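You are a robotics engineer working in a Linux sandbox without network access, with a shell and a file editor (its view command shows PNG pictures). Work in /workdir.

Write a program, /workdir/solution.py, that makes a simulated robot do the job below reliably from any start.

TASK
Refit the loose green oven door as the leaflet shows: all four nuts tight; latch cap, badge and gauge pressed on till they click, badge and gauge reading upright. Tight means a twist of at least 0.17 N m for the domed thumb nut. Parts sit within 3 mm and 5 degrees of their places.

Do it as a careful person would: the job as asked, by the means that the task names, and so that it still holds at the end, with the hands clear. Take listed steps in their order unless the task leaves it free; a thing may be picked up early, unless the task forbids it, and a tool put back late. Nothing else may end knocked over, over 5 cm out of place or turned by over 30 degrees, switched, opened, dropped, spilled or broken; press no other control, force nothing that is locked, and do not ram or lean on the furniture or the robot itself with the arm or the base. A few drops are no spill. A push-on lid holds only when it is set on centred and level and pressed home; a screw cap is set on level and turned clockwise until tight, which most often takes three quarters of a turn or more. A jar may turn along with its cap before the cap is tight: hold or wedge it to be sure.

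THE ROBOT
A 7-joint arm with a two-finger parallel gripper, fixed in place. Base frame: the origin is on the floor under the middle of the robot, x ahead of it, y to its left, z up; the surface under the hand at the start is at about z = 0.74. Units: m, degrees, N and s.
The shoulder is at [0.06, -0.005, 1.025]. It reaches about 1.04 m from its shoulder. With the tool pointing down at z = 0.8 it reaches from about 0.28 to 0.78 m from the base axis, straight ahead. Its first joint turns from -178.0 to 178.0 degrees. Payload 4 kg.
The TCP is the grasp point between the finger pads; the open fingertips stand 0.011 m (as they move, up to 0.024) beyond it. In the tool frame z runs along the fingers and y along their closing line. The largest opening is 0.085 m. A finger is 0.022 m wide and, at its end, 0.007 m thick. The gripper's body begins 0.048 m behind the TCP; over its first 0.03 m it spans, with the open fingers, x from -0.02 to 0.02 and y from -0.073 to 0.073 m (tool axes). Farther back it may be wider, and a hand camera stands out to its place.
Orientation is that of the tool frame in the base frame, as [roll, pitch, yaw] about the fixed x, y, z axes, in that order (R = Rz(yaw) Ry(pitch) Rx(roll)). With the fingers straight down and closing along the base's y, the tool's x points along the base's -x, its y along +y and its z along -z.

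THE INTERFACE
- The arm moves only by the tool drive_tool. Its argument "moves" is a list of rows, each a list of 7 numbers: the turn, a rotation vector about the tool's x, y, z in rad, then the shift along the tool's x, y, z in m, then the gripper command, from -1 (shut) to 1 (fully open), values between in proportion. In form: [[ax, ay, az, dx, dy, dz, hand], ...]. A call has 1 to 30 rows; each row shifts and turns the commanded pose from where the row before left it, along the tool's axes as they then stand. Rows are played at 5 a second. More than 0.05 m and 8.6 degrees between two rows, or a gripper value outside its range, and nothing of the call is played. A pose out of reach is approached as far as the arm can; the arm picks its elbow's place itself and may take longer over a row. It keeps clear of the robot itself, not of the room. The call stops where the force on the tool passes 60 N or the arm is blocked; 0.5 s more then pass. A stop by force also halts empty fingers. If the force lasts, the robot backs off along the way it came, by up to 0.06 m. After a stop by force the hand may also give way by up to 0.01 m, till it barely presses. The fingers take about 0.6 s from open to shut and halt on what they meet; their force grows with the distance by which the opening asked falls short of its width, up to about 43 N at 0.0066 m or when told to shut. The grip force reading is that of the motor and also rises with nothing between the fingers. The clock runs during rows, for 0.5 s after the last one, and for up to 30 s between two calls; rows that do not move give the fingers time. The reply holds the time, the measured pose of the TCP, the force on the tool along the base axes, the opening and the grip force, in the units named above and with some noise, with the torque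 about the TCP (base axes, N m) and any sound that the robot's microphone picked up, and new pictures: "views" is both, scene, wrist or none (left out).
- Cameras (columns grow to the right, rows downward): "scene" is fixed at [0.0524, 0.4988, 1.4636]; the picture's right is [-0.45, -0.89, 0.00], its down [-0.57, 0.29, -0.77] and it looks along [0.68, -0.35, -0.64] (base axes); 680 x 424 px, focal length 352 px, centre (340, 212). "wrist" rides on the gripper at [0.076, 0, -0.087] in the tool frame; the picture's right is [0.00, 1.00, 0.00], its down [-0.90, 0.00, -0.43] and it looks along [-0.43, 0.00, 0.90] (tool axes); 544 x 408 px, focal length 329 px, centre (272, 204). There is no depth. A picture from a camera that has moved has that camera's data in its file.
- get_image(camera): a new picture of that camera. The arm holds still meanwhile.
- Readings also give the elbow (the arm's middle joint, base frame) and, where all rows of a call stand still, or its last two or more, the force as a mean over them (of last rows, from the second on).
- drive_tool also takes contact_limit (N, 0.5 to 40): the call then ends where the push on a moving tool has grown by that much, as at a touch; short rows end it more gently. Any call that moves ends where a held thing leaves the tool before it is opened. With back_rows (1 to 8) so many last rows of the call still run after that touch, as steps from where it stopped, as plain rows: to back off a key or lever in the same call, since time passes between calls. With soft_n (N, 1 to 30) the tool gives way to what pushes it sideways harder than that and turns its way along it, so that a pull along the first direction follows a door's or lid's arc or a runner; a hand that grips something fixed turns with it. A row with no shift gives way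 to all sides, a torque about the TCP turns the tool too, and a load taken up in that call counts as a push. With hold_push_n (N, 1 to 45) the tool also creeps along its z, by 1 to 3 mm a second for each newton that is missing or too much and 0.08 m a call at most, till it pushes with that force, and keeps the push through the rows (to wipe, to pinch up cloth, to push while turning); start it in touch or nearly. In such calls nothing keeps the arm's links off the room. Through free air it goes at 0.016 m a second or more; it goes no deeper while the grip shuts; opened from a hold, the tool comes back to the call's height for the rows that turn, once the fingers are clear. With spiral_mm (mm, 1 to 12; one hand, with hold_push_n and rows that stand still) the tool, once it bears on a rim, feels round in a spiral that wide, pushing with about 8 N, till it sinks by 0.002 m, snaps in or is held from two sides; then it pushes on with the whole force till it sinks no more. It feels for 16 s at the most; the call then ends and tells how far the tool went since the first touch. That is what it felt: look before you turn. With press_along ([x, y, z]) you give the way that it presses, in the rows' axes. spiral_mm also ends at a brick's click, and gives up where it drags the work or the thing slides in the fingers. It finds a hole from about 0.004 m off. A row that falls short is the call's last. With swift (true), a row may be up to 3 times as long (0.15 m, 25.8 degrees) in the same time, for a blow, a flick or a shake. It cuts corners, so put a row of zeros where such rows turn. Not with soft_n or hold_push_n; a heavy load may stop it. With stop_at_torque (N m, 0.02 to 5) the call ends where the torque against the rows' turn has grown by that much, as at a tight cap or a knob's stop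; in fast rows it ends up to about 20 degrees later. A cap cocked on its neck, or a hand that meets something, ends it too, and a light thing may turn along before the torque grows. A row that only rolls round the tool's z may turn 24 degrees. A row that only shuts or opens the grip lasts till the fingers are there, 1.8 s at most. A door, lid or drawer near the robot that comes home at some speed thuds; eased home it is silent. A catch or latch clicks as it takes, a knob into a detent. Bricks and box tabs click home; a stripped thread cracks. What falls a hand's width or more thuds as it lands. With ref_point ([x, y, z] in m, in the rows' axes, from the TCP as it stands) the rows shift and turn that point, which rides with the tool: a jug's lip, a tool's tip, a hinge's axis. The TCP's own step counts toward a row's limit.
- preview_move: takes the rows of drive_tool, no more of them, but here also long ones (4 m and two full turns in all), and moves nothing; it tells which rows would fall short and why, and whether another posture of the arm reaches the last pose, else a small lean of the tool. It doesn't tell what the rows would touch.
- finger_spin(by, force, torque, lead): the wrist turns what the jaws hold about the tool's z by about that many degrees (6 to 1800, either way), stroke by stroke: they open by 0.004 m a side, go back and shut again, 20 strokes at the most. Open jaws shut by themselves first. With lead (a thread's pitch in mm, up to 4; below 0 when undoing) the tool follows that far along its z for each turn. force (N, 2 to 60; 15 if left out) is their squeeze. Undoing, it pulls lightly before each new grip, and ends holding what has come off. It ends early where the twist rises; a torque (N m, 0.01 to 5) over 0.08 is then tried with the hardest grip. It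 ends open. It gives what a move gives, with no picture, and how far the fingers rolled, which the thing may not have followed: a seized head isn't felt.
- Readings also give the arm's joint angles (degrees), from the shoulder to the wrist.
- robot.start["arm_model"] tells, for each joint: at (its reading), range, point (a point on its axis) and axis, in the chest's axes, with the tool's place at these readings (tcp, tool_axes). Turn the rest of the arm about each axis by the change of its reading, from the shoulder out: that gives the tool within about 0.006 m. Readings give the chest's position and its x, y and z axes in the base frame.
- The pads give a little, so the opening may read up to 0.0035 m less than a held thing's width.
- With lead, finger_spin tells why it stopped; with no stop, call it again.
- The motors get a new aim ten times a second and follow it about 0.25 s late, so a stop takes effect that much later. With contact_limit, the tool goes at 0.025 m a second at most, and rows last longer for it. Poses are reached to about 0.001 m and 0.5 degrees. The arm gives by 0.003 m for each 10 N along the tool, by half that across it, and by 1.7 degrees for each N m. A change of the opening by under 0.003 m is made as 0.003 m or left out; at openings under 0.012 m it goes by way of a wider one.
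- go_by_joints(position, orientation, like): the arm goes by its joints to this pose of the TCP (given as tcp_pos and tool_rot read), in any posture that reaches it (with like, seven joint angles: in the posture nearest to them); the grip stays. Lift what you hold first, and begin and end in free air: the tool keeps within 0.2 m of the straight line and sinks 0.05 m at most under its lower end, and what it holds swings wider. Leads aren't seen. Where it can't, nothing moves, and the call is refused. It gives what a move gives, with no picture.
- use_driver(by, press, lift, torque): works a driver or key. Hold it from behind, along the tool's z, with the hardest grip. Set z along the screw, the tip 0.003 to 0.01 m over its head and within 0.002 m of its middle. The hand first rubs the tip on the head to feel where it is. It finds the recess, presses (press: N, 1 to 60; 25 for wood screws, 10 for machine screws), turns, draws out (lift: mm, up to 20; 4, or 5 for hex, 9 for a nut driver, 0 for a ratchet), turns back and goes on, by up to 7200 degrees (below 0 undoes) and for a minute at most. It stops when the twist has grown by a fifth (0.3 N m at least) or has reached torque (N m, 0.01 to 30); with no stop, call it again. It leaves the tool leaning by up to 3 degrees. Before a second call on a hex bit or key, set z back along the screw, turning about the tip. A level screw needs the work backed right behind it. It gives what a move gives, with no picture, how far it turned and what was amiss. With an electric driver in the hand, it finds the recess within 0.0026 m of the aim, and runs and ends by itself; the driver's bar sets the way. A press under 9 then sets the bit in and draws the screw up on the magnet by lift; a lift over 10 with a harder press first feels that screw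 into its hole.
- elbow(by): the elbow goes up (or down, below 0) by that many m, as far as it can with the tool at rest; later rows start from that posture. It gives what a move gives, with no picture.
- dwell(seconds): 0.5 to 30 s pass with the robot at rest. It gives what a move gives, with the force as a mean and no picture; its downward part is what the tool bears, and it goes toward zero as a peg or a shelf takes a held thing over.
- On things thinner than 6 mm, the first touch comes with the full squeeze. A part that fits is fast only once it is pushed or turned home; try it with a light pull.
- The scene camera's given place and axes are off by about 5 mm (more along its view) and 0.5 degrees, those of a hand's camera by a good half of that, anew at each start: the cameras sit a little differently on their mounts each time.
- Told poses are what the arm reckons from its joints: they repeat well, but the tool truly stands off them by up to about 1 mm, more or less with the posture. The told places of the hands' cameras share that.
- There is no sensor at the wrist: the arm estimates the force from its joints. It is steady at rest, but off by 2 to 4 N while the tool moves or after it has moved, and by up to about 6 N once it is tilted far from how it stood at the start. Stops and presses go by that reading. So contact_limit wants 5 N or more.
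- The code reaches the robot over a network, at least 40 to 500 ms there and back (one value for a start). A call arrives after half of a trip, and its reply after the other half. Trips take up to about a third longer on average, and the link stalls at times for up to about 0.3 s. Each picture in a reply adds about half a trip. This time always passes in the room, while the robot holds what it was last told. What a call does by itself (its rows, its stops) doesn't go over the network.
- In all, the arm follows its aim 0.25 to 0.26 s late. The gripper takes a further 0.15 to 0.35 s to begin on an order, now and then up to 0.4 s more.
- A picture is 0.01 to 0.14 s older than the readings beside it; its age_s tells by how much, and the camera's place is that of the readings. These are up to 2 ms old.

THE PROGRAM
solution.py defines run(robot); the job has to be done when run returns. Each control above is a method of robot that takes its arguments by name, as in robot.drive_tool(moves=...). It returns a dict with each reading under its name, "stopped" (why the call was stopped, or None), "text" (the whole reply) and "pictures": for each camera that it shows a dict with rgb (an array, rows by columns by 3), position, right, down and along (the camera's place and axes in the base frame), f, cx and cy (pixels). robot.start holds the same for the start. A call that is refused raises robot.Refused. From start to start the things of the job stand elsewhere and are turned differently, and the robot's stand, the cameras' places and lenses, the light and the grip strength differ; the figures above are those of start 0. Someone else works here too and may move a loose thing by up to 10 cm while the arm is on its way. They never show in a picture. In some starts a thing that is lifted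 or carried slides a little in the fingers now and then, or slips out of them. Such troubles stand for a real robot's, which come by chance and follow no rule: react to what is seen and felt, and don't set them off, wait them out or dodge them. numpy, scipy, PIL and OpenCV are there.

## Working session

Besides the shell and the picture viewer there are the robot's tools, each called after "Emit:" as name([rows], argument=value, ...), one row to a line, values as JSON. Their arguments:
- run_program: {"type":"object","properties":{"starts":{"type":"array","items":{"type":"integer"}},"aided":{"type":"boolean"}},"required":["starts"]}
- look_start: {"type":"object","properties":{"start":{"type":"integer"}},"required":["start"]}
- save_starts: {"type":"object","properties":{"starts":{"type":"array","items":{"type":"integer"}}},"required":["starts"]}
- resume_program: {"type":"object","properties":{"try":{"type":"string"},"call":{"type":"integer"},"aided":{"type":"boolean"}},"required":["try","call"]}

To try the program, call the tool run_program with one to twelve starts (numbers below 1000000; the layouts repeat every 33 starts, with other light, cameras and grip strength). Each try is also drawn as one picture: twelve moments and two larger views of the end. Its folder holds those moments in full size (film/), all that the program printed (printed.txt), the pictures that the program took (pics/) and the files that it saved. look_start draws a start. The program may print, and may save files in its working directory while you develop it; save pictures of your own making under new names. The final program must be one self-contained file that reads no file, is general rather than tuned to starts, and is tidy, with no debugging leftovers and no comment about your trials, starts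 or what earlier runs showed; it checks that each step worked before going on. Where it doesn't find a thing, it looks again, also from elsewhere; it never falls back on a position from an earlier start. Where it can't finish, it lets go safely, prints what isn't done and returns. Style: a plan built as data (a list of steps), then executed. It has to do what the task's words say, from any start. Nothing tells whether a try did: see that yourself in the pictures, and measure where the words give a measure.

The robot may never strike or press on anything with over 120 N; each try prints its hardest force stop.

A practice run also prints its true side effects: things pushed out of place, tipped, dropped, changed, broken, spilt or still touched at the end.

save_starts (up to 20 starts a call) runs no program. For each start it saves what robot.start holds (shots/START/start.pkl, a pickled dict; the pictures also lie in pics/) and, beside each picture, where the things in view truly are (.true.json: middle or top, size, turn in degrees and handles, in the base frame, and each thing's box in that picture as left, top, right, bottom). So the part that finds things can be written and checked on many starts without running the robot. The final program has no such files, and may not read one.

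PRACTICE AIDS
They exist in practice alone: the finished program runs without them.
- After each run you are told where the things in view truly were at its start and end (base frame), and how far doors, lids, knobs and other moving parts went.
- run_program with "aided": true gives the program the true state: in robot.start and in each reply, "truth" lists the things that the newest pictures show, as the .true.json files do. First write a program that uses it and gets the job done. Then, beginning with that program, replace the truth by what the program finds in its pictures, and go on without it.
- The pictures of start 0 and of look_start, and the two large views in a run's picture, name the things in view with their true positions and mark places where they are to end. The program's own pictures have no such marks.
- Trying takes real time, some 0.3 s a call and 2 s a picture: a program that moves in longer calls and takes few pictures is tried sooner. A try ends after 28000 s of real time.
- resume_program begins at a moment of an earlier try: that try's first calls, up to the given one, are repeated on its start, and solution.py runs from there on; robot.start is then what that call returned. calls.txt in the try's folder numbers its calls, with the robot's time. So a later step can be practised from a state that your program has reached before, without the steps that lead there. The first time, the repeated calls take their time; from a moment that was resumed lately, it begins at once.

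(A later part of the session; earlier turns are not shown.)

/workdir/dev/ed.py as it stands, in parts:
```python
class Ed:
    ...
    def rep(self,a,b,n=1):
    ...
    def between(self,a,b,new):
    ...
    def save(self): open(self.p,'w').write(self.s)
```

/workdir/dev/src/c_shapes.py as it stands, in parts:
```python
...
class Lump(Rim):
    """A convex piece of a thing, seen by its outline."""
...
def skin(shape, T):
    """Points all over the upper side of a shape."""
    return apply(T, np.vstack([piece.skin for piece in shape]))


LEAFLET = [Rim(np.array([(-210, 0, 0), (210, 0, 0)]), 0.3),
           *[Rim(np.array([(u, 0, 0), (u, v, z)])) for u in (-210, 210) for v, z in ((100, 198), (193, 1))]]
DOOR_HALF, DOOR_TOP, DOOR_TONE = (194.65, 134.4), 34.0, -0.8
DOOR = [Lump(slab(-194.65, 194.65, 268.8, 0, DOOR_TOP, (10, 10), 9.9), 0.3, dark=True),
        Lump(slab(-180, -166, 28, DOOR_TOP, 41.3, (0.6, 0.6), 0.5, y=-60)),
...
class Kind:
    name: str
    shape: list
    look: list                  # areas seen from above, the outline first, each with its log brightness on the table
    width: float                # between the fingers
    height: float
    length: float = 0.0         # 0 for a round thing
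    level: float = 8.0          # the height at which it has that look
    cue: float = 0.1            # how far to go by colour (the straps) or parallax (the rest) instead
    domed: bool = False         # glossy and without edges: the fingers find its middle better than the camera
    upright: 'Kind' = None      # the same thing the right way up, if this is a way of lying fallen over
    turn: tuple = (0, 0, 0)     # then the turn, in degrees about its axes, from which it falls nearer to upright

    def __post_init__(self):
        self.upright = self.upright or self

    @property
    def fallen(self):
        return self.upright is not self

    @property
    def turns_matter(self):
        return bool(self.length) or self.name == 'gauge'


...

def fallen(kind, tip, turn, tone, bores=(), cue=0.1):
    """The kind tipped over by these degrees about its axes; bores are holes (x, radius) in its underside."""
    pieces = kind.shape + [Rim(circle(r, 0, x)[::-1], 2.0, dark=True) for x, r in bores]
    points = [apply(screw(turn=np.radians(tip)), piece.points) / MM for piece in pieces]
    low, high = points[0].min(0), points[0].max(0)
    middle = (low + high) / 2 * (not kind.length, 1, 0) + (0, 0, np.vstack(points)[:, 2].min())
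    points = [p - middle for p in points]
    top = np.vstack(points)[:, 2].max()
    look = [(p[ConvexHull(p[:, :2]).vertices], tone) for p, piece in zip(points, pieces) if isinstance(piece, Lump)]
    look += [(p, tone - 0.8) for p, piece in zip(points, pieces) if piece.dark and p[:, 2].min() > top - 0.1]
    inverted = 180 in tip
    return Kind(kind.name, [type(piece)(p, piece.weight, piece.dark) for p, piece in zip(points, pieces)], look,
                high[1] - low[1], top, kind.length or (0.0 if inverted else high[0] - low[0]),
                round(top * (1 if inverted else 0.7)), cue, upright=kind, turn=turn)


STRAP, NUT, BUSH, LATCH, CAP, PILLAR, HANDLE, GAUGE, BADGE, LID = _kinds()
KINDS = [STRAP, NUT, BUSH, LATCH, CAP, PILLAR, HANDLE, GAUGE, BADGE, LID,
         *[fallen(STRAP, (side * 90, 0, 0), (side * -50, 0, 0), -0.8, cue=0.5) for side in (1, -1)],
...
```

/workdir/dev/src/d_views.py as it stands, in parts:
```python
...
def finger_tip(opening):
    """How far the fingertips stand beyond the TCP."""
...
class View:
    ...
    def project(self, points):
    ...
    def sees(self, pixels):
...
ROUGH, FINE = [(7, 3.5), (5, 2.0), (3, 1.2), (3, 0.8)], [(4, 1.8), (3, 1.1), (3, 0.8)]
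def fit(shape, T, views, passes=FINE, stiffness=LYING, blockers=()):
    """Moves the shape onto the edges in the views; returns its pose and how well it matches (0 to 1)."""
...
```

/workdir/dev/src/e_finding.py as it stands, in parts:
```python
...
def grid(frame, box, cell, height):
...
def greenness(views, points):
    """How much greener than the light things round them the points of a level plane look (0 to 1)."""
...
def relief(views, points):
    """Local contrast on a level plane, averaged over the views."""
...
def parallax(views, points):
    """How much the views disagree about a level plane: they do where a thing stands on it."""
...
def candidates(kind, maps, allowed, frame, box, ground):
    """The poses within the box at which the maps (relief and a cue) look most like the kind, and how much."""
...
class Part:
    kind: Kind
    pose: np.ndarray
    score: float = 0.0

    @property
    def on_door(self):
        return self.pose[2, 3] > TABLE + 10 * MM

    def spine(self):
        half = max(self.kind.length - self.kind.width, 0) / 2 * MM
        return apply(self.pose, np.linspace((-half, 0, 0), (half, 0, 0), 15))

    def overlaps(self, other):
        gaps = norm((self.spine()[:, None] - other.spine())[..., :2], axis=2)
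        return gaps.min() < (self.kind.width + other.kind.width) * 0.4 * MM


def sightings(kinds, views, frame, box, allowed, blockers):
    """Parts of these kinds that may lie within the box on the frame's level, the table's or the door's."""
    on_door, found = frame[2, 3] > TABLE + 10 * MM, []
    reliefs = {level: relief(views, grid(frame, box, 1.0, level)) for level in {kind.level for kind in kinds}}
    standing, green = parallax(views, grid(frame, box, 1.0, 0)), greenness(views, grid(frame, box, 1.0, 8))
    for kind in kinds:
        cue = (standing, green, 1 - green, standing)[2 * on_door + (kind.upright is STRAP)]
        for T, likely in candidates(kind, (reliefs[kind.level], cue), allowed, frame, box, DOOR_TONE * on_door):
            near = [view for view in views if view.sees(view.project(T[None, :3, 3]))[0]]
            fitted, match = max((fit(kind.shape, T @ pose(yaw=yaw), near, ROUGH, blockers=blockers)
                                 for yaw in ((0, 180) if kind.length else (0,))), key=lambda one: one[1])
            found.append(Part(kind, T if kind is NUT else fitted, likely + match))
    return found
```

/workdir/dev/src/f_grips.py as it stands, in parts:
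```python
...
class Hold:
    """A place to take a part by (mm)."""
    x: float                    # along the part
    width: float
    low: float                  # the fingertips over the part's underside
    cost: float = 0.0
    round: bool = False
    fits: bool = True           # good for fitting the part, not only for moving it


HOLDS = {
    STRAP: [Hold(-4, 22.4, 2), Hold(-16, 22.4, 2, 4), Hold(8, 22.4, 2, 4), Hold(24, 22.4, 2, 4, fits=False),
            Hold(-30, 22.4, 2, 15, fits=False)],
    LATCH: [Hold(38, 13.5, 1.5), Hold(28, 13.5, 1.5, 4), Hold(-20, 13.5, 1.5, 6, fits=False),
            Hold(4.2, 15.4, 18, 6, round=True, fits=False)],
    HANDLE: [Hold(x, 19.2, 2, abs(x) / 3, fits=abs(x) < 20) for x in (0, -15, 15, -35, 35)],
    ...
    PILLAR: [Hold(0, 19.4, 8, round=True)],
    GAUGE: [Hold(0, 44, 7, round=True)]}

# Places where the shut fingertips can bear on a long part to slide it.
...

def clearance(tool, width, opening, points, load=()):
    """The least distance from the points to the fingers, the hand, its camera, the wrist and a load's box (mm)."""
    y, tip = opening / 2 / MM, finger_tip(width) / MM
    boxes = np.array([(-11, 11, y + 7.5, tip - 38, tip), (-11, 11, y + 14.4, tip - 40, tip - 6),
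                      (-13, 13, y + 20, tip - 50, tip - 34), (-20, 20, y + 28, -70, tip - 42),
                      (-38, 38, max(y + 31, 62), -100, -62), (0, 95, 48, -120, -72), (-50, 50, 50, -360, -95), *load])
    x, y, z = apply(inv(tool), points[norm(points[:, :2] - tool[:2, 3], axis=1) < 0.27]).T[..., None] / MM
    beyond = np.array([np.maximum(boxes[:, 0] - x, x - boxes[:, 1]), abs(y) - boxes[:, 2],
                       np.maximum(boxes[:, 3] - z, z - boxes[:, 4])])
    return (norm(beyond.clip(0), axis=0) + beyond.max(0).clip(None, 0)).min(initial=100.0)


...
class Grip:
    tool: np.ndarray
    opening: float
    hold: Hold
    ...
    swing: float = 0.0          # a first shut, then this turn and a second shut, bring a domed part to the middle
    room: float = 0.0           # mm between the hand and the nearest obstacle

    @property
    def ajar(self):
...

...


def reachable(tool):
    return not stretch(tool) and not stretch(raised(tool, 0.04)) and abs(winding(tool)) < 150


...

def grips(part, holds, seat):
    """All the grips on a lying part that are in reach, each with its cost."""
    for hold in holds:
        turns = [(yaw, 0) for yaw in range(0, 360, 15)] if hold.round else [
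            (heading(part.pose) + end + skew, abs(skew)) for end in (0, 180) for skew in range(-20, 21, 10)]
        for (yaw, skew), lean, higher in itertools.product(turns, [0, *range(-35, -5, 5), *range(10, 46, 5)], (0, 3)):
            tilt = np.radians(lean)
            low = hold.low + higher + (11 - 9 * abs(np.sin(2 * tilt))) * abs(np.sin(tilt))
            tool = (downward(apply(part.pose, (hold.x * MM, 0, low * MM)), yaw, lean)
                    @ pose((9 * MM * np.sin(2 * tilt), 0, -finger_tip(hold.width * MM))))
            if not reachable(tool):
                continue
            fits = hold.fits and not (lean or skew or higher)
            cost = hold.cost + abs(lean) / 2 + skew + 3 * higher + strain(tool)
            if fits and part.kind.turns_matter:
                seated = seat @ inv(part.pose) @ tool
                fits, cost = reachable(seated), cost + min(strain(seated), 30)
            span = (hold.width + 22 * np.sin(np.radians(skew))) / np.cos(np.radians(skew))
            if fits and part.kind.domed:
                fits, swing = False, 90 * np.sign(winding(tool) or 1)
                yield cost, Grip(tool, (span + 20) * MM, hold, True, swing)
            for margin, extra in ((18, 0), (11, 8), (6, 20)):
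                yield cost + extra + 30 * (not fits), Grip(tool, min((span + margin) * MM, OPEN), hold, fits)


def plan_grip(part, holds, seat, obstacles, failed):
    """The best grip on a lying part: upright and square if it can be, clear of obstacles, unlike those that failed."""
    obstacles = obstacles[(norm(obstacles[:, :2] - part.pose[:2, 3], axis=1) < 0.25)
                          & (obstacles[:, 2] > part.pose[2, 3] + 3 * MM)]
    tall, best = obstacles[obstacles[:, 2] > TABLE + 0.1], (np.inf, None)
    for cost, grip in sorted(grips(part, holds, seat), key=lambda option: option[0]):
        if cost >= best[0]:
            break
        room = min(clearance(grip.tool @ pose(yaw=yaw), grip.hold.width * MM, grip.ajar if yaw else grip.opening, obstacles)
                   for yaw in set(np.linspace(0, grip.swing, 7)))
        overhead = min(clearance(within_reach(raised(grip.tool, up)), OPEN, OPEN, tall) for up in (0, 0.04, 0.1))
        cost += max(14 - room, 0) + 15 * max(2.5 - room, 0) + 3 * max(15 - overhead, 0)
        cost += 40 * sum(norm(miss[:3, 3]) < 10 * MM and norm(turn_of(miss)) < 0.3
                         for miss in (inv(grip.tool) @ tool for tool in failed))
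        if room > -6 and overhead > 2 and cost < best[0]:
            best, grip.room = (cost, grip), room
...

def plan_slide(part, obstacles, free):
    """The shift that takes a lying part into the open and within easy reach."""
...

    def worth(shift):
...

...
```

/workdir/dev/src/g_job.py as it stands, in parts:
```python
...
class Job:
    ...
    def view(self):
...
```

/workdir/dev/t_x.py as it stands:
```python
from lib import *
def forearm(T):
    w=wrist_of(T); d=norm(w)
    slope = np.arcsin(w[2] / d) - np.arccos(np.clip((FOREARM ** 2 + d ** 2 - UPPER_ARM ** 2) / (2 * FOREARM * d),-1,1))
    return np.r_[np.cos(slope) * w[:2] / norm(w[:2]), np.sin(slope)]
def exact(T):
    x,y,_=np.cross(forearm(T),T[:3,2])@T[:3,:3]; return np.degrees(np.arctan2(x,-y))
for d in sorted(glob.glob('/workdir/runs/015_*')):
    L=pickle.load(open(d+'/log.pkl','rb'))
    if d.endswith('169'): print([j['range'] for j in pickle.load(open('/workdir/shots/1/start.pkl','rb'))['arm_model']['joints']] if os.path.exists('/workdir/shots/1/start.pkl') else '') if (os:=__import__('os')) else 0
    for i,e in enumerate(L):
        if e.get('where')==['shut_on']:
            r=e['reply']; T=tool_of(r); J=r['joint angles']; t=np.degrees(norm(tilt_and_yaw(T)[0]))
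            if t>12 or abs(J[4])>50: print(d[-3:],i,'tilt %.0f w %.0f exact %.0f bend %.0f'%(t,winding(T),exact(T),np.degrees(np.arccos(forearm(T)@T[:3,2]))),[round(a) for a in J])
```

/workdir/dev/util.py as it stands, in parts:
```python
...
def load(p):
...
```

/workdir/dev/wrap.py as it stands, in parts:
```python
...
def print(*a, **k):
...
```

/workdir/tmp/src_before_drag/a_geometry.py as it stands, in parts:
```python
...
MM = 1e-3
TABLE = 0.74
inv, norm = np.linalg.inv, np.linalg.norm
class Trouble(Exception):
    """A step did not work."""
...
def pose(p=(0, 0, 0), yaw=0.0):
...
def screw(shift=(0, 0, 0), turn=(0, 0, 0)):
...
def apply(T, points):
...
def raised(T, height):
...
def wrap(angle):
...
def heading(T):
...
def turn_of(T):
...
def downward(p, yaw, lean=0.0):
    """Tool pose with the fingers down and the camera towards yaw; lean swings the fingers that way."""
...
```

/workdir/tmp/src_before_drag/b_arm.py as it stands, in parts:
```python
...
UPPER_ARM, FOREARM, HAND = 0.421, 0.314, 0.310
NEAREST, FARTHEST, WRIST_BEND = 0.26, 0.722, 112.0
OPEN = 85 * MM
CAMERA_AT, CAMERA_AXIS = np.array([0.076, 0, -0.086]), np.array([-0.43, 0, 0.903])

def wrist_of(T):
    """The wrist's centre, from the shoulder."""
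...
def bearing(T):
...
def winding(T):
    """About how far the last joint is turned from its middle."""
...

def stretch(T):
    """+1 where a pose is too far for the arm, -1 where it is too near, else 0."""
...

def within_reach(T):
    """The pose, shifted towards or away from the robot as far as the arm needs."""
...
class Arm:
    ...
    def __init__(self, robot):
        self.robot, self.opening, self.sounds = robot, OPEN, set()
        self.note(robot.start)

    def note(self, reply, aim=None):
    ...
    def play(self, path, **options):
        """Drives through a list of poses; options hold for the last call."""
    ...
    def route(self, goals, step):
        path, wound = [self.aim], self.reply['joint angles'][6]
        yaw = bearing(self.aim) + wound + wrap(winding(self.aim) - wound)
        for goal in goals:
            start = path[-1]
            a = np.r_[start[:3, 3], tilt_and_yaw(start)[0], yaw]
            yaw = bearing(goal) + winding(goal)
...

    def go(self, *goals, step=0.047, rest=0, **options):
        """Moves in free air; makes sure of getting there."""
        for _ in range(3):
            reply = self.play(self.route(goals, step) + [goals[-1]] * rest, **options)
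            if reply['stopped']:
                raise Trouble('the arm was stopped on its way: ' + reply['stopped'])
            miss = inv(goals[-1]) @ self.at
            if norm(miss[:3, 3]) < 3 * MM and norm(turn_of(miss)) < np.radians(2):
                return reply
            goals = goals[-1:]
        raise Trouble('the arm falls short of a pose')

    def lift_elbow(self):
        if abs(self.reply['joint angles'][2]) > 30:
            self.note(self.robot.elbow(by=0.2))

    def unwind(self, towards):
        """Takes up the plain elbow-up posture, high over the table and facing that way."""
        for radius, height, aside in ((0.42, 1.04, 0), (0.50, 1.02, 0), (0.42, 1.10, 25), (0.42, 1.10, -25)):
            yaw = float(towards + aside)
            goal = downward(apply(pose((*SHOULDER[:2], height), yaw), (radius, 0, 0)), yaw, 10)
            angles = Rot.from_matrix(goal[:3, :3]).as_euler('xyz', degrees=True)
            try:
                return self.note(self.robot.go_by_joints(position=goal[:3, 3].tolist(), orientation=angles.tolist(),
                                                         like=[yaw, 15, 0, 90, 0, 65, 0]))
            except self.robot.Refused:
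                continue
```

View /workdir/tmp/a.png

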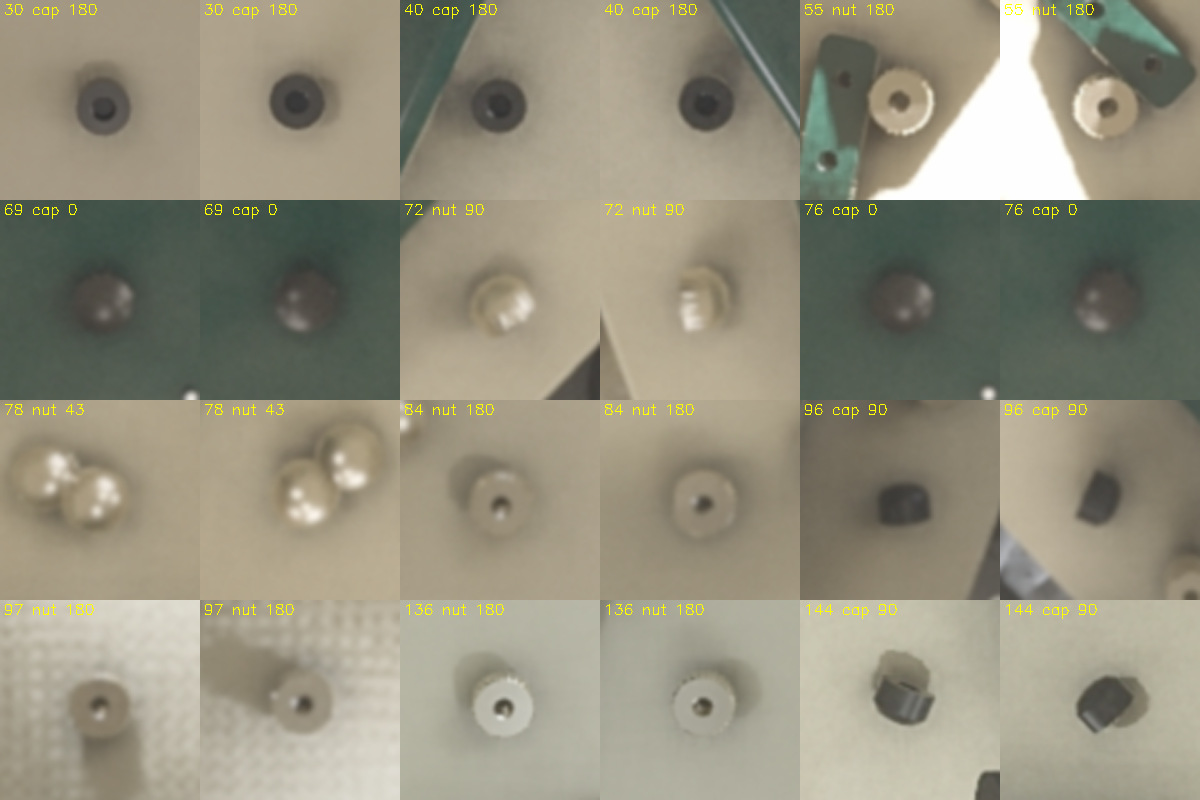

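```bash
cd /workdir/dev; sed -i "/d.endswith('169')/d" t_x.py; python -c "
import pickle,glob
m=pickle.load(open(glob.glob('/workdir/shots/*/start.pkl')[0],'rb'))['arm_model']; print(str(m)[:1500])"; python t_x.py 2>&1 | head -90
```

```text
{'at': [92.32, 18.4, 0.15, 75.52, -0.05, 86.05, 87.78], 'range': [[-175.0, 175.0], [-126.0, 126.0], [-175.0, 175.0], [2.0, 145.0], [-175.0, 175.0], [-117.0, 117.0], [-175.0, 175.0]], 'point': [[0.06, 0.0, -0.1284], [0.0654, 0.0002, 0.0], [0.0691, 0.0668, 0.1996], [0.06, 0.133, 0.3992], [0.0457, 0.3405, 0.385], [0.0415, 0.4461, 0.3777], [0.0414, 0.4462, 0.2102]], 'axis': [[0.0, 0.0, 1.0], [-0.9992, -0.0405, 0.0], [0.0128, -0.3154, -0.9489], [-0.9993, -0.038, -0.0008], [0.0379, -0.9969, 0.0685], [-0.9993, -0.038, 0.0], [0.0, -0.0004, 1.0]], 'slides': [False, False, False, False, False, False, False], 'tcp': [0.0414, 0.4462, 0.0682], 'tool_axes': [[-1.0, 0.0008, 0.0], [0.0008, 1.0, 0.0004], [0.0, 0.0004, -1.0]]}
169 21 tilt 45 w 51 exact 123 bend 34 [-59, 62, -22, 83, -62, 20, 114]
169 31 tilt 0 w -59 exact -59 bend 44 [-28, 46, -28, 92, -153, -48, 99]
169 45 tilt 0 w -60 exact -60 bend 44 [-27, 46, -28, 92, -153, -48, 98]
169 59 tilt 0 w -60 exact -60 bend 44 [-27, 46, -27, 92, -154, -48, 99]
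169 73 tilt 0 w -59 exact -59 bend 44 [-26, 46, -26, 92, -155, -48, 101]
169 87 tilt 0 w -59 exact -59 bend 44 [-26, 46, -26, 92, -155, -48, 101]
170 42 tilt 35 w 121 exact 105 bend 57 [26, 77, -9, 32, 45, 59, 102]
170 240 tilt 30 w 51 exact 61 bend 59 [62, 80, -27, 25, 2, 58, 54]
172 137 tilt 15 w 9 exact 3 bend 24 [-1, 33, 12, 138, -8, 24, 19]
172 277 tilt 25 w -60 exact -80 bend 46 [47, 63, 27, 64, -3, 43, -60]
174 128 tilt 30 w 3 exact 5 bend 42 [73, 74, 5, 33, -8, 42, 7]
174 159 tilt 20 w -19 exact -29 bend 32 [67, 55, 7, 75, 1, 31, -20]
176 20 tilt 45 w 0 exact 179 bend 16 [23, 56, 5, 94, 12, -16, -14]
176 239 tilt 25 w -10 exact -12 bend 51 [76, 76, -7, 28, 13, 51, -14]
177 86 tilt 35 w -55 exact -33 bend 62 [-78, 56, -22, 90, -13, 56, -49]
177 97 tilt 0 w 86 exact 86 bend 33 [-47, 48, -55, 112, 53, 50, 37]
177 191 tilt 15 w -27 exact -30 bend 57 [26, 68, 1, 42, 7, 56, -30]
178 21 tilt 45 w 10 exact 159 bend 15 [12, 57, -5, 91, 19, -13, -8]
183 31 tilt 30 w -31 exact -41 bend 48 [28, 75, 4, 32, 15, 47, -40]
183 127 tilt 15 w -7 exact -8 bend 53 [63, 65, -10, 48, 13, 53, -13]
184 42 tilt 35 w -44 exact -23 bend 59 [-37, 51, 15, 101, -38, 65, -14]
188 67 tilt 15 w -58 exact -50 bend 61 [19, 56, 12, 72, -25, 63, -43]
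188 92 tilt 40 w 75 exact 90 bend 67 [10, 82, -28, 26, -12, 64, 83]
195 183 tilt 20 w -60 exact -37 bend 40 [-48, 42, 18, 113, -42, 46, -23]
197 20 tilt 20 w -47 exact -53 bend 63 [40, 75, 5, 30, 10, 63, -51]
197 42 tilt 40 w 16 exact 171 bend 26 [24, 48, -9, 117, 13, -24, 5]
```

```bash
cd /workdir/dev; mkdir -p /workdir/tmp/src_v16; cp src/*.py /workdir/tmp/src_v16/; cat > e1.py <<'E'
from ed import Ed
e=Ed('b_arm.py')
e.between('def stretch(T):','def within_reach(T):','''def forearm(T):
    """The forearm's direction with the elbow up."""
    w = wrist_of(T)
    d = np.clip(norm(w), NEAREST, FARTHEST)
    slope = np.arcsin(w[2] / norm(w)) - np.arccos((FOREARM ** 2 + d ** 2 - UPPER_ARM ** 2) / (2 * FOREARM * d))
    return np.r_[np.cos(slope) * w[:2] / norm(w[:2]), np.sin(slope)]


def stretch(T):
    """+1 where a pose is too far for the arm, -1 where it is too near, else 0."""
    d = norm(wrist_of(T))
    if not NEAREST < d < FARTHEST:
        return 1 if d > NEAREST else -1
    return int(forearm(T) @ T[:3, 2] < np.cos(np.radians(WRIST_BEND)))


def reachable(T):
    return not stretch(T) and not stretch(raised(T, 0.04)) and abs(winding(T)) < 150


def strain(T):
    """A cost that grows as the last joint nears its end and as the wrist comes near to flipping over."""
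    x, y, _ = np.cross(forearm(T), T[:3, 2]) @ T[:3, :3]
    plain = winding(T)
    flip = wrap(np.degrees(np.arctan2(x, -y)) - plain)
    wound = max(abs(plain), abs(plain + wrap(2 * flip) / 2))
    return wound / 40 + (max(wound - 115, 0) / 6) ** 2 + min(abs(flip) / 25, 3.5) ** 2


''')
e.rep('''        self.robot, self.opening, self.sounds = robot, OPEN, set()
''','''        self.robot, self.opening, self.sounds, self.cramped = robot, OPEN, set(), False
''')
e.rep('''        path, wound = [self.aim], self.reply['joint angles'][6]
        yaw = bearing(self.aim) + wound + wrap(winding(self.aim) - wound)
        for goal in goals:
            start = path[-1]
''','''        path, beyond = [self.aim], self.reply['joint angles'][6] - winding(self.aim)
        yaw = bearing(self.aim) + winding(self.aim) + 360 * np.sign(beyond) * (abs(beyond) > 270)
        for goal in goals:
            start = path[-1]
            if len(path) > 1 and np.allclose(start, goal):
                continue
''')
e.between('    def go(self, *goals','    def unwind(self, towards):','''    def go(self, *goals, step=0.047, rest=0, **options):
        """Moves in free air; makes sure of getting there."""
        for _ in range(3):
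            reply = self.play(self.route(goals, step) + [goals[-1]] * rest, **options)
            if reply['stopped']:
                self.cramped = 'left the tool' not in reply['stopped']
                raise Trouble('the arm was stopped on its way: ' + reply['stopped'])
            miss = inv(goals[-1]) @ self.at
            if norm(miss[:3, 3]) < 3 * MM and norm(turn_of(miss)) < np.radians(2):
                return reply
            goals = goals[-1:]
        self.cramped = True
        raise Trouble('the arm falls short of a pose')

    def feel(self, goal, step, limit):
        """Moves slowly towards goal, till a touch of so many newtons."""
        self.note(self.play(self.route([goal], step), contact_limit=limit))

    def lift_elbow(self):
        if abs(self.reply['joint angles'][2]) > 30:
            self.note(self.robot.elbow(by=0.2))

    def straighten(self):
        """Where the wrist has flipped over or the arm got stuck, rises high and takes up the plain posture."""
        *_, roll, _, wound = self.reply['joint angles']
        if self.cramped or max(abs(roll), abs(wrap(wound - winding(self.aim)))) > 110:
            spin = pose(yaw=30 * np.sign(wound) * (abs(wound) > 120))
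            self.play(self.route([within_reach(raised(self.aim, 0.05))], 0.025))
            self.play(self.route([within_reach(raised(self.aim, TABLE + 0.36 - self.aim[2, 3]) @ spin)], 0.04))
            if self.at[2, 3] > TABLE + 0.28:
                self.unwind(bearing(self.aim))
            self.cramped = False

''')
e.rep("((0.42, 1.04, 0), (0.50, 1.02, 0), (0.42, 1.10, 25), (0.42, 1.10, -25))","((0.42, 1.09, 0), (0.50, 1.06, 0), (0.42, 1.10, 25), (0.42, 1.10, -25))")
e.save()

e=Ed('c_shapes.py')
e.rep('''    return apply(T, np.vstack([piece.skin for piece in shape]))
''','''    return apply(T, np.vstack([piece.skin for piece in shape]))


def underside(shape, T):
    """The height of a shape's lowest point."""
    return min(apply(T, piece.points)[:, 2].min() for piece in shape)
''')
e.rep('''    turn: tuple = (0, 0, 0)     # then the turn, in degrees about its axes, from which it falls nearer to upright
''','')
e.rep("def fallen(kind, tip, turn, tone, bores=(), cue=0.1):","def fallen(kind, tip, tone, bores=(), cue=0.1):")
e.rep("cue, upright=kind, turn=turn)","cue, upright=kind)")
e.between("KINDS = [STRAP, NUT,",None,'''STRAP_ON_LEFT, STRAP_ON_RIGHT = (fallen(STRAP, (roll, 0, 0), -0.8, cue=0.5) for roll in (-90, 90))
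HANDLE_ON_EDGE = fallen(HANDLE, (90, 0, 0), 0.1)
BADGE_ON_EDGE = fallen(BADGE, (90, 0, 0), 0.1)
BADGE_INVERTED = fallen(BADGE, (180, 0, 0), 0.1, [(-35, 2.7), (35, 2.7)])
PILLAR_ON_SIDE = fallen(PILLAR, (0, 90, 0), 0.05, [(0, 3.3)], 0.4)
BUSH_ON_SIDE = fallen(BUSH, (0, 90, 0), -0.15)
NUT_ON_SIDE = fallen(NUT, (0, 90, 0), -0.05, [(0, 3.3)], 0.6)
NUT_INVERTED = fallen(NUT, (0, 180, 0), 0.0, [(0, 3.3)])
CAP_ON_SIDE = fallen(CAP, (0, 90, 0), -1.1)
CAP_INVERTED = fallen(CAP, (0, 180, 0), -0.9, [(0, 4.7)])


''')
e.save()

e=Ed('f_grips.py')
e.rep('''    fits: bool = True           # good for fitting the part, not only for moving it
''','''    fits: bool = True           # good for fitting the part, not only for moving it
    turn: tuple = None          # of a fallen part, in degrees about its axes, from which it comes to rest upright
    becomes: Kind = None        # or comes to rest this way, to be turned once more
''')
e.rep('''    GAUGE: [Hold(0, 44, 7, round=True)]}
''','''    GAUGE: [Hold(0, 44, 7, round=True)],
    LID: [],
    STRAP_ON_LEFT: [Hold(x, 11.3, 17, abs(x) / 4, turn=(50, 0, 0)) for x in (5, -15, 25)],
    STRAP_ON_RIGHT: [Hold(x, 11.3, 17, abs(x) / 4, turn=(-50, 0, 0)) for x in (5, -15, 25)],
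    HANDLE_ON_EDGE: [Hold(x, 10.5, 10, abs(x) / 4, turn=(roll, 0, 0)) for x in (0, -25, 25) for roll in (-50, 50)],
    BADGE_ON_EDGE: [Hold(x, 9.7, 18, abs(x) / 4, turn=(-50, 0, 0)) for x in (0, -20, 20)],
    BADGE_INVERTED: [Hold(36 * end, 28, 1.5, turn=(0, -105 * end, 0)) for end in (1, -1)],
    PILLAR_ON_SIDE: [Hold(3 * end, 19.4, 1.5, turn=(0, -85 * end, 0)) for end in (1, -1)],
    BUSH_ON_SIDE: [Hold(3 * end, 21.4, 1.5, turn=(0, -75 * end, 0)) for end in (1, -1)],
    NUT_ON_SIDE: [Hold(-1, 24.2, 2, turn=(0, -80, 0))],
    CAP_ON_SIDE: [Hold(0, 22, 2, turn=(0, -80, 0))],
    NUT_INVERTED: [Hold(0, 24.2, 7, round=True, turn=(0, pitch, 0), becomes=NUT_ON_SIDE) for pitch in (-90, 90)],
    CAP_INVERTED: [Hold(0, 22, 5, round=True, turn=(0, pitch, 0), becomes=CAP_ON_SIDE) for pitch in (-90, 90)]}
KINDS = list(HOLDS)
''')
e.between('def clearance(tool','    x, y, z = apply(inv(tool)','''def hand_boxes(width, opening):
    """Boxes (mm: x from, x to, half of y, z from, z to) round the fingers, the hand, its camera and the wrist."""
    y, tip = opening / 2 / MM, finger_tip(width) / MM
    return np.array([(-11, 11, y + 7.5, tip - 38, tip), (-11, 11, y + 14.4, tip - 40, tip - 6),
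                     (-13, 13, y + 20, tip - 50, tip - 34), (-20, 20, y + 28, -70, tip - 42),
                     (-38, 38, max(y + 31, 62), -100, -62), (0, 95, 48, -120, -72), (-50, 50, 50, -360, -95)])


def lowest(tool, width):
    """The height of the hand's lowest corner as it lets go of a part that wide."""
    boxes, (x, y, z, height) = hand_boxes(width, width + RELEASE) * MM, tool[2]
    return height + ((boxes[:, :2] * x).min(1) - boxes[:, 2] * abs(y) + (boxes[:, 3:] * z).min(1)).min()


def clearance(tool, width, opening, points, load=()):
    """The least distance (mm) from the points to the hand and to a load's box."""
    boxes = np.vstack([hand_boxes(width, opening), *load])
''')
e.rep('''    room: float = 0.0           # mm between the hand and the nearest obstacle
''','''    laid: np.ndarray = None     # how the tool stands when a fallen part has been turned
    room: float = 0.0           # mm between the hand and the nearest obstacle
    hover: float = 0.04         # the height over the grip at which the open hand is clear of everything
''')
e.between('def reachable(tool):','def plan_slide(','''def grips(part, holds, seat):
    """All the grips on a lying part that are in reach, each with its cost."""
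    stances = [(lean, 0) for lean in (0, *range(-45 if part.kind.fallen else -35, -5, 5), *range(10, 46, 5))]
    stances += [] if part.kind.length else [(0, -6), (0, 6)]
    for hold in holds:
        turns = [(yaw, 0) for yaw in range(0, 360, 15)] if hold.round else [
            (heading(part.pose) + end + skew, skew) for end in (0, 180) for skew in range(-20, 21, 10)]
        for (yaw, skew), (lean, aside), higher in itertools.product(turns, stances, (0, 3)):
            tilt, laid = np.radians(lean), None
            low = hold.low + higher + (11 - 9 * abs(np.sin(2 * tilt))) * abs(np.sin(tilt))
            tool = (downward(apply(part.pose, (hold.x * MM, 0, low * MM)), yaw, lean)
                    @ pose(((aside + 9 * np.sin(2 * tilt)) * MM, 0, -finger_tip(hold.width * MM))))
            if not reachable(tool):
                continue
            fits = hold.fits and not (lean or aside or skew or higher or hold.turn)
            cost = hold.cost + abs(lean) / 2 + abs(aside) + abs(skew) + 3 * higher + strain(tool)
            if hold.turn:
                axes = pose(yaw=yaw if hold.round else heading(part.pose) + skew)
                turn = axes @ screw(turn=np.radians(hold.turn)) @ inv(axes)
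                fall = (underside(part.kind.shape, turn @ part.pose) - lowest(turn @ tool, hold.width * MM)) / MM
                laid, cost = (turn @ tool, cost + 2 * max(fall, 0)) if fall < 12 else (None, cost + 70)
            if fits and part.kind.turns_matter:
                seated = seat @ inv(part.pose) @ tool
                fits, cost = reachable(seated), cost + min(strain(seated), 30)
            span = (hold.width + 22 * abs(np.sin(np.radians(skew)))) / np.cos(np.radians(skew))
            if fits and part.kind.domed:
                fits, swing = False, 90 * np.sign(winding(tool) or 1)
                yield cost, Grip(tool, (span + 20) * MM, hold, True, swing)
            for margin, extra in ((18, 0), (11, 8), (6, 20)):
                yield cost + extra + 30 * (not fits), Grip(tool, min((span + margin) * MM, OPEN), hold, fits, laid=laid)


def plan_grip(part, holds, seat, obstacles, failed):
    """The best grip on a lying part: upright and square if it can be, clear of obstacles, unlike those that failed."""
    obstacles = obstacles[(norm(obstacles[:, :2] - part.pose[:2, 3], axis=1) < 0.25)
                          & (obstacles[:, 2] > part.pose[2, 3] + 3 * MM)]
    tall, least, best = obstacles[obstacles[:, 2] > TABLE + 0.1], np.inf, None
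    for cost, grip in sorted(grips(part, holds, seat), key=lambda option: option[0]):
        if cost >= least:
            break
        width = grip.hold.width * MM
        room = min(clearance(grip.tool @ pose(yaw=yaw), width, grip.ajar if yaw else grip.opening, obstacles)
                   for yaw in set(np.linspace(0, grip.swing, 7)))
        if room > -6 and grip.tool[2, 2] > -0.99:
            room = min(room, *[clearance(raised(grip.tool, up * MM), width, grip.opening, obstacles)
                               for up in (12, 24, 36, 50)])
        if room <= -6:
            continue
        overhead = min(clearance(within_reach(raised(grip.tool, up)), OPEN, OPEN, tall) for up in (0, 0.04, 0.1))
        cost += max(14 - room, 0) + 15 * max(2.5 - room, 0) + 3 * max(15 - overhead, 0)
        cost += 40 * sum(norm(miss[:3, 3]) < 10 * MM and norm(turn_of(miss)) < 0.3
                         for miss in (inv(grip.tool) @ tool for tool in failed))
        if overhead > 2 and cost < least:
            least, best, grip.room = cost, grip, room
    while best and best.hover < 0.1 and clearance(raised(best.tool, best.hover), OPEN, OPEN, obstacles) < 6:
        best.hover += 0.015
    return best


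''')
e.save()
Ed('b_arm.py').rep("OPEN = 85 * MM\n","OPEN, RELEASE = 85 * MM, 13 * MM\n").save()

e=Ed('e_finding.py')
e.rep('''    score: float = 0.0

''','''    score: float = 0.0
    tumbled: bool = False       # it may lie otherwise than its kind says

''')
e.between('def sightings(',None,'''def sightings(kinds, views, frame, box, allowed, blockers):
    """Parts of these kinds that may lie within the box on the frame's level, the table's or the door's."""
    on_door, found = frame[2, 3] > TABLE + 10 * MM, []
    reliefs = {level: relief(views, grid(frame, box, 1.0, level)) for level in {kind.level for kind in kinds}}
    standing, green = parallax(views, grid(frame, box, 1.0, 0)), greenness(views, grid(frame, box, 1.0, 8))
    for kind in kinds:
        cue = (standing, green, 1 - green, standing)[2 * on_door + (kind.upright is STRAP)]
        for T, likely in candidates(kind, (reliefs[kind.level], cue), allowed, frame, box, DOOR_TONE * on_door):
            near = [view for view in views if view.sees(view.project(T[None, :3, 3]))[0]]
            fitted, match = max((fit(outline(kind, T), T @ pose(yaw=yaw), near, ROUGH, blockers=blockers)
                                 for yaw in ((0, 180) if kind.length else (0,))), key=lambda one: one[1])
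            found.append(Part(kind, T if kind is NUT else fitted, likely + match))
    return found


''')
e.rep('''def sightings(''','''def outline(kind, T):
    """The kind's shape as it shows at that pose: nothing is darker than the door."""
    if T[2, 3] < TABLE + 10 * MM:
        return kind.shape
    return [Lump(piece.points / MM, piece.weight) if isinstance(piece, Lump) and piece.dark else piece
            for piece in kind.shape]


def sightings(''')
e.save()
E
python e1.py; grep -n "short" /workdir/runs/015_start169/log.txt | head -3
```

```text
37:  #32 98s ['set_on'] 26{'views': 'wrist'} uvz [116.3, 38.8, 120.2] F [0, 1, -4] w 22.9 J [-43, 84, -106, 73, -91, -107, 175]  {'out of reach, approached as far as the arm can': 'row 16 (row 16: joint 7 at its end (1 is at the shoulder); short by 0.006 m and 8.0 degrees)'}
38:  #33 99s ['set_on'] 9{'views': 'wrist'} uvz [116.2, 38.8, 120.7] F [0, 0, -4] w 22.9 J [-43, 84, -106, 73, -91, -107, 175]  {'out of reach, approached as far as the arm can': 'row 1 (row 1: joint 7 at its end (1 is at the shoulder); short by 0.007 m and 8.0 degrees)'}
39:  #34 100s ['set_on'] 9{'views': 'wrist'} uvz [116.2, 38.8, 120.7] F [0, 0, -4] w 22.9 J [-43, 84, -106, 73, -91, -107, 175]  {'out of reach, approached as far as the arm can': 'row 1 (row 1: joint 7 at its end (1 is at the shoulder); short by 0.007 m and 8.0 degrees)'}
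```

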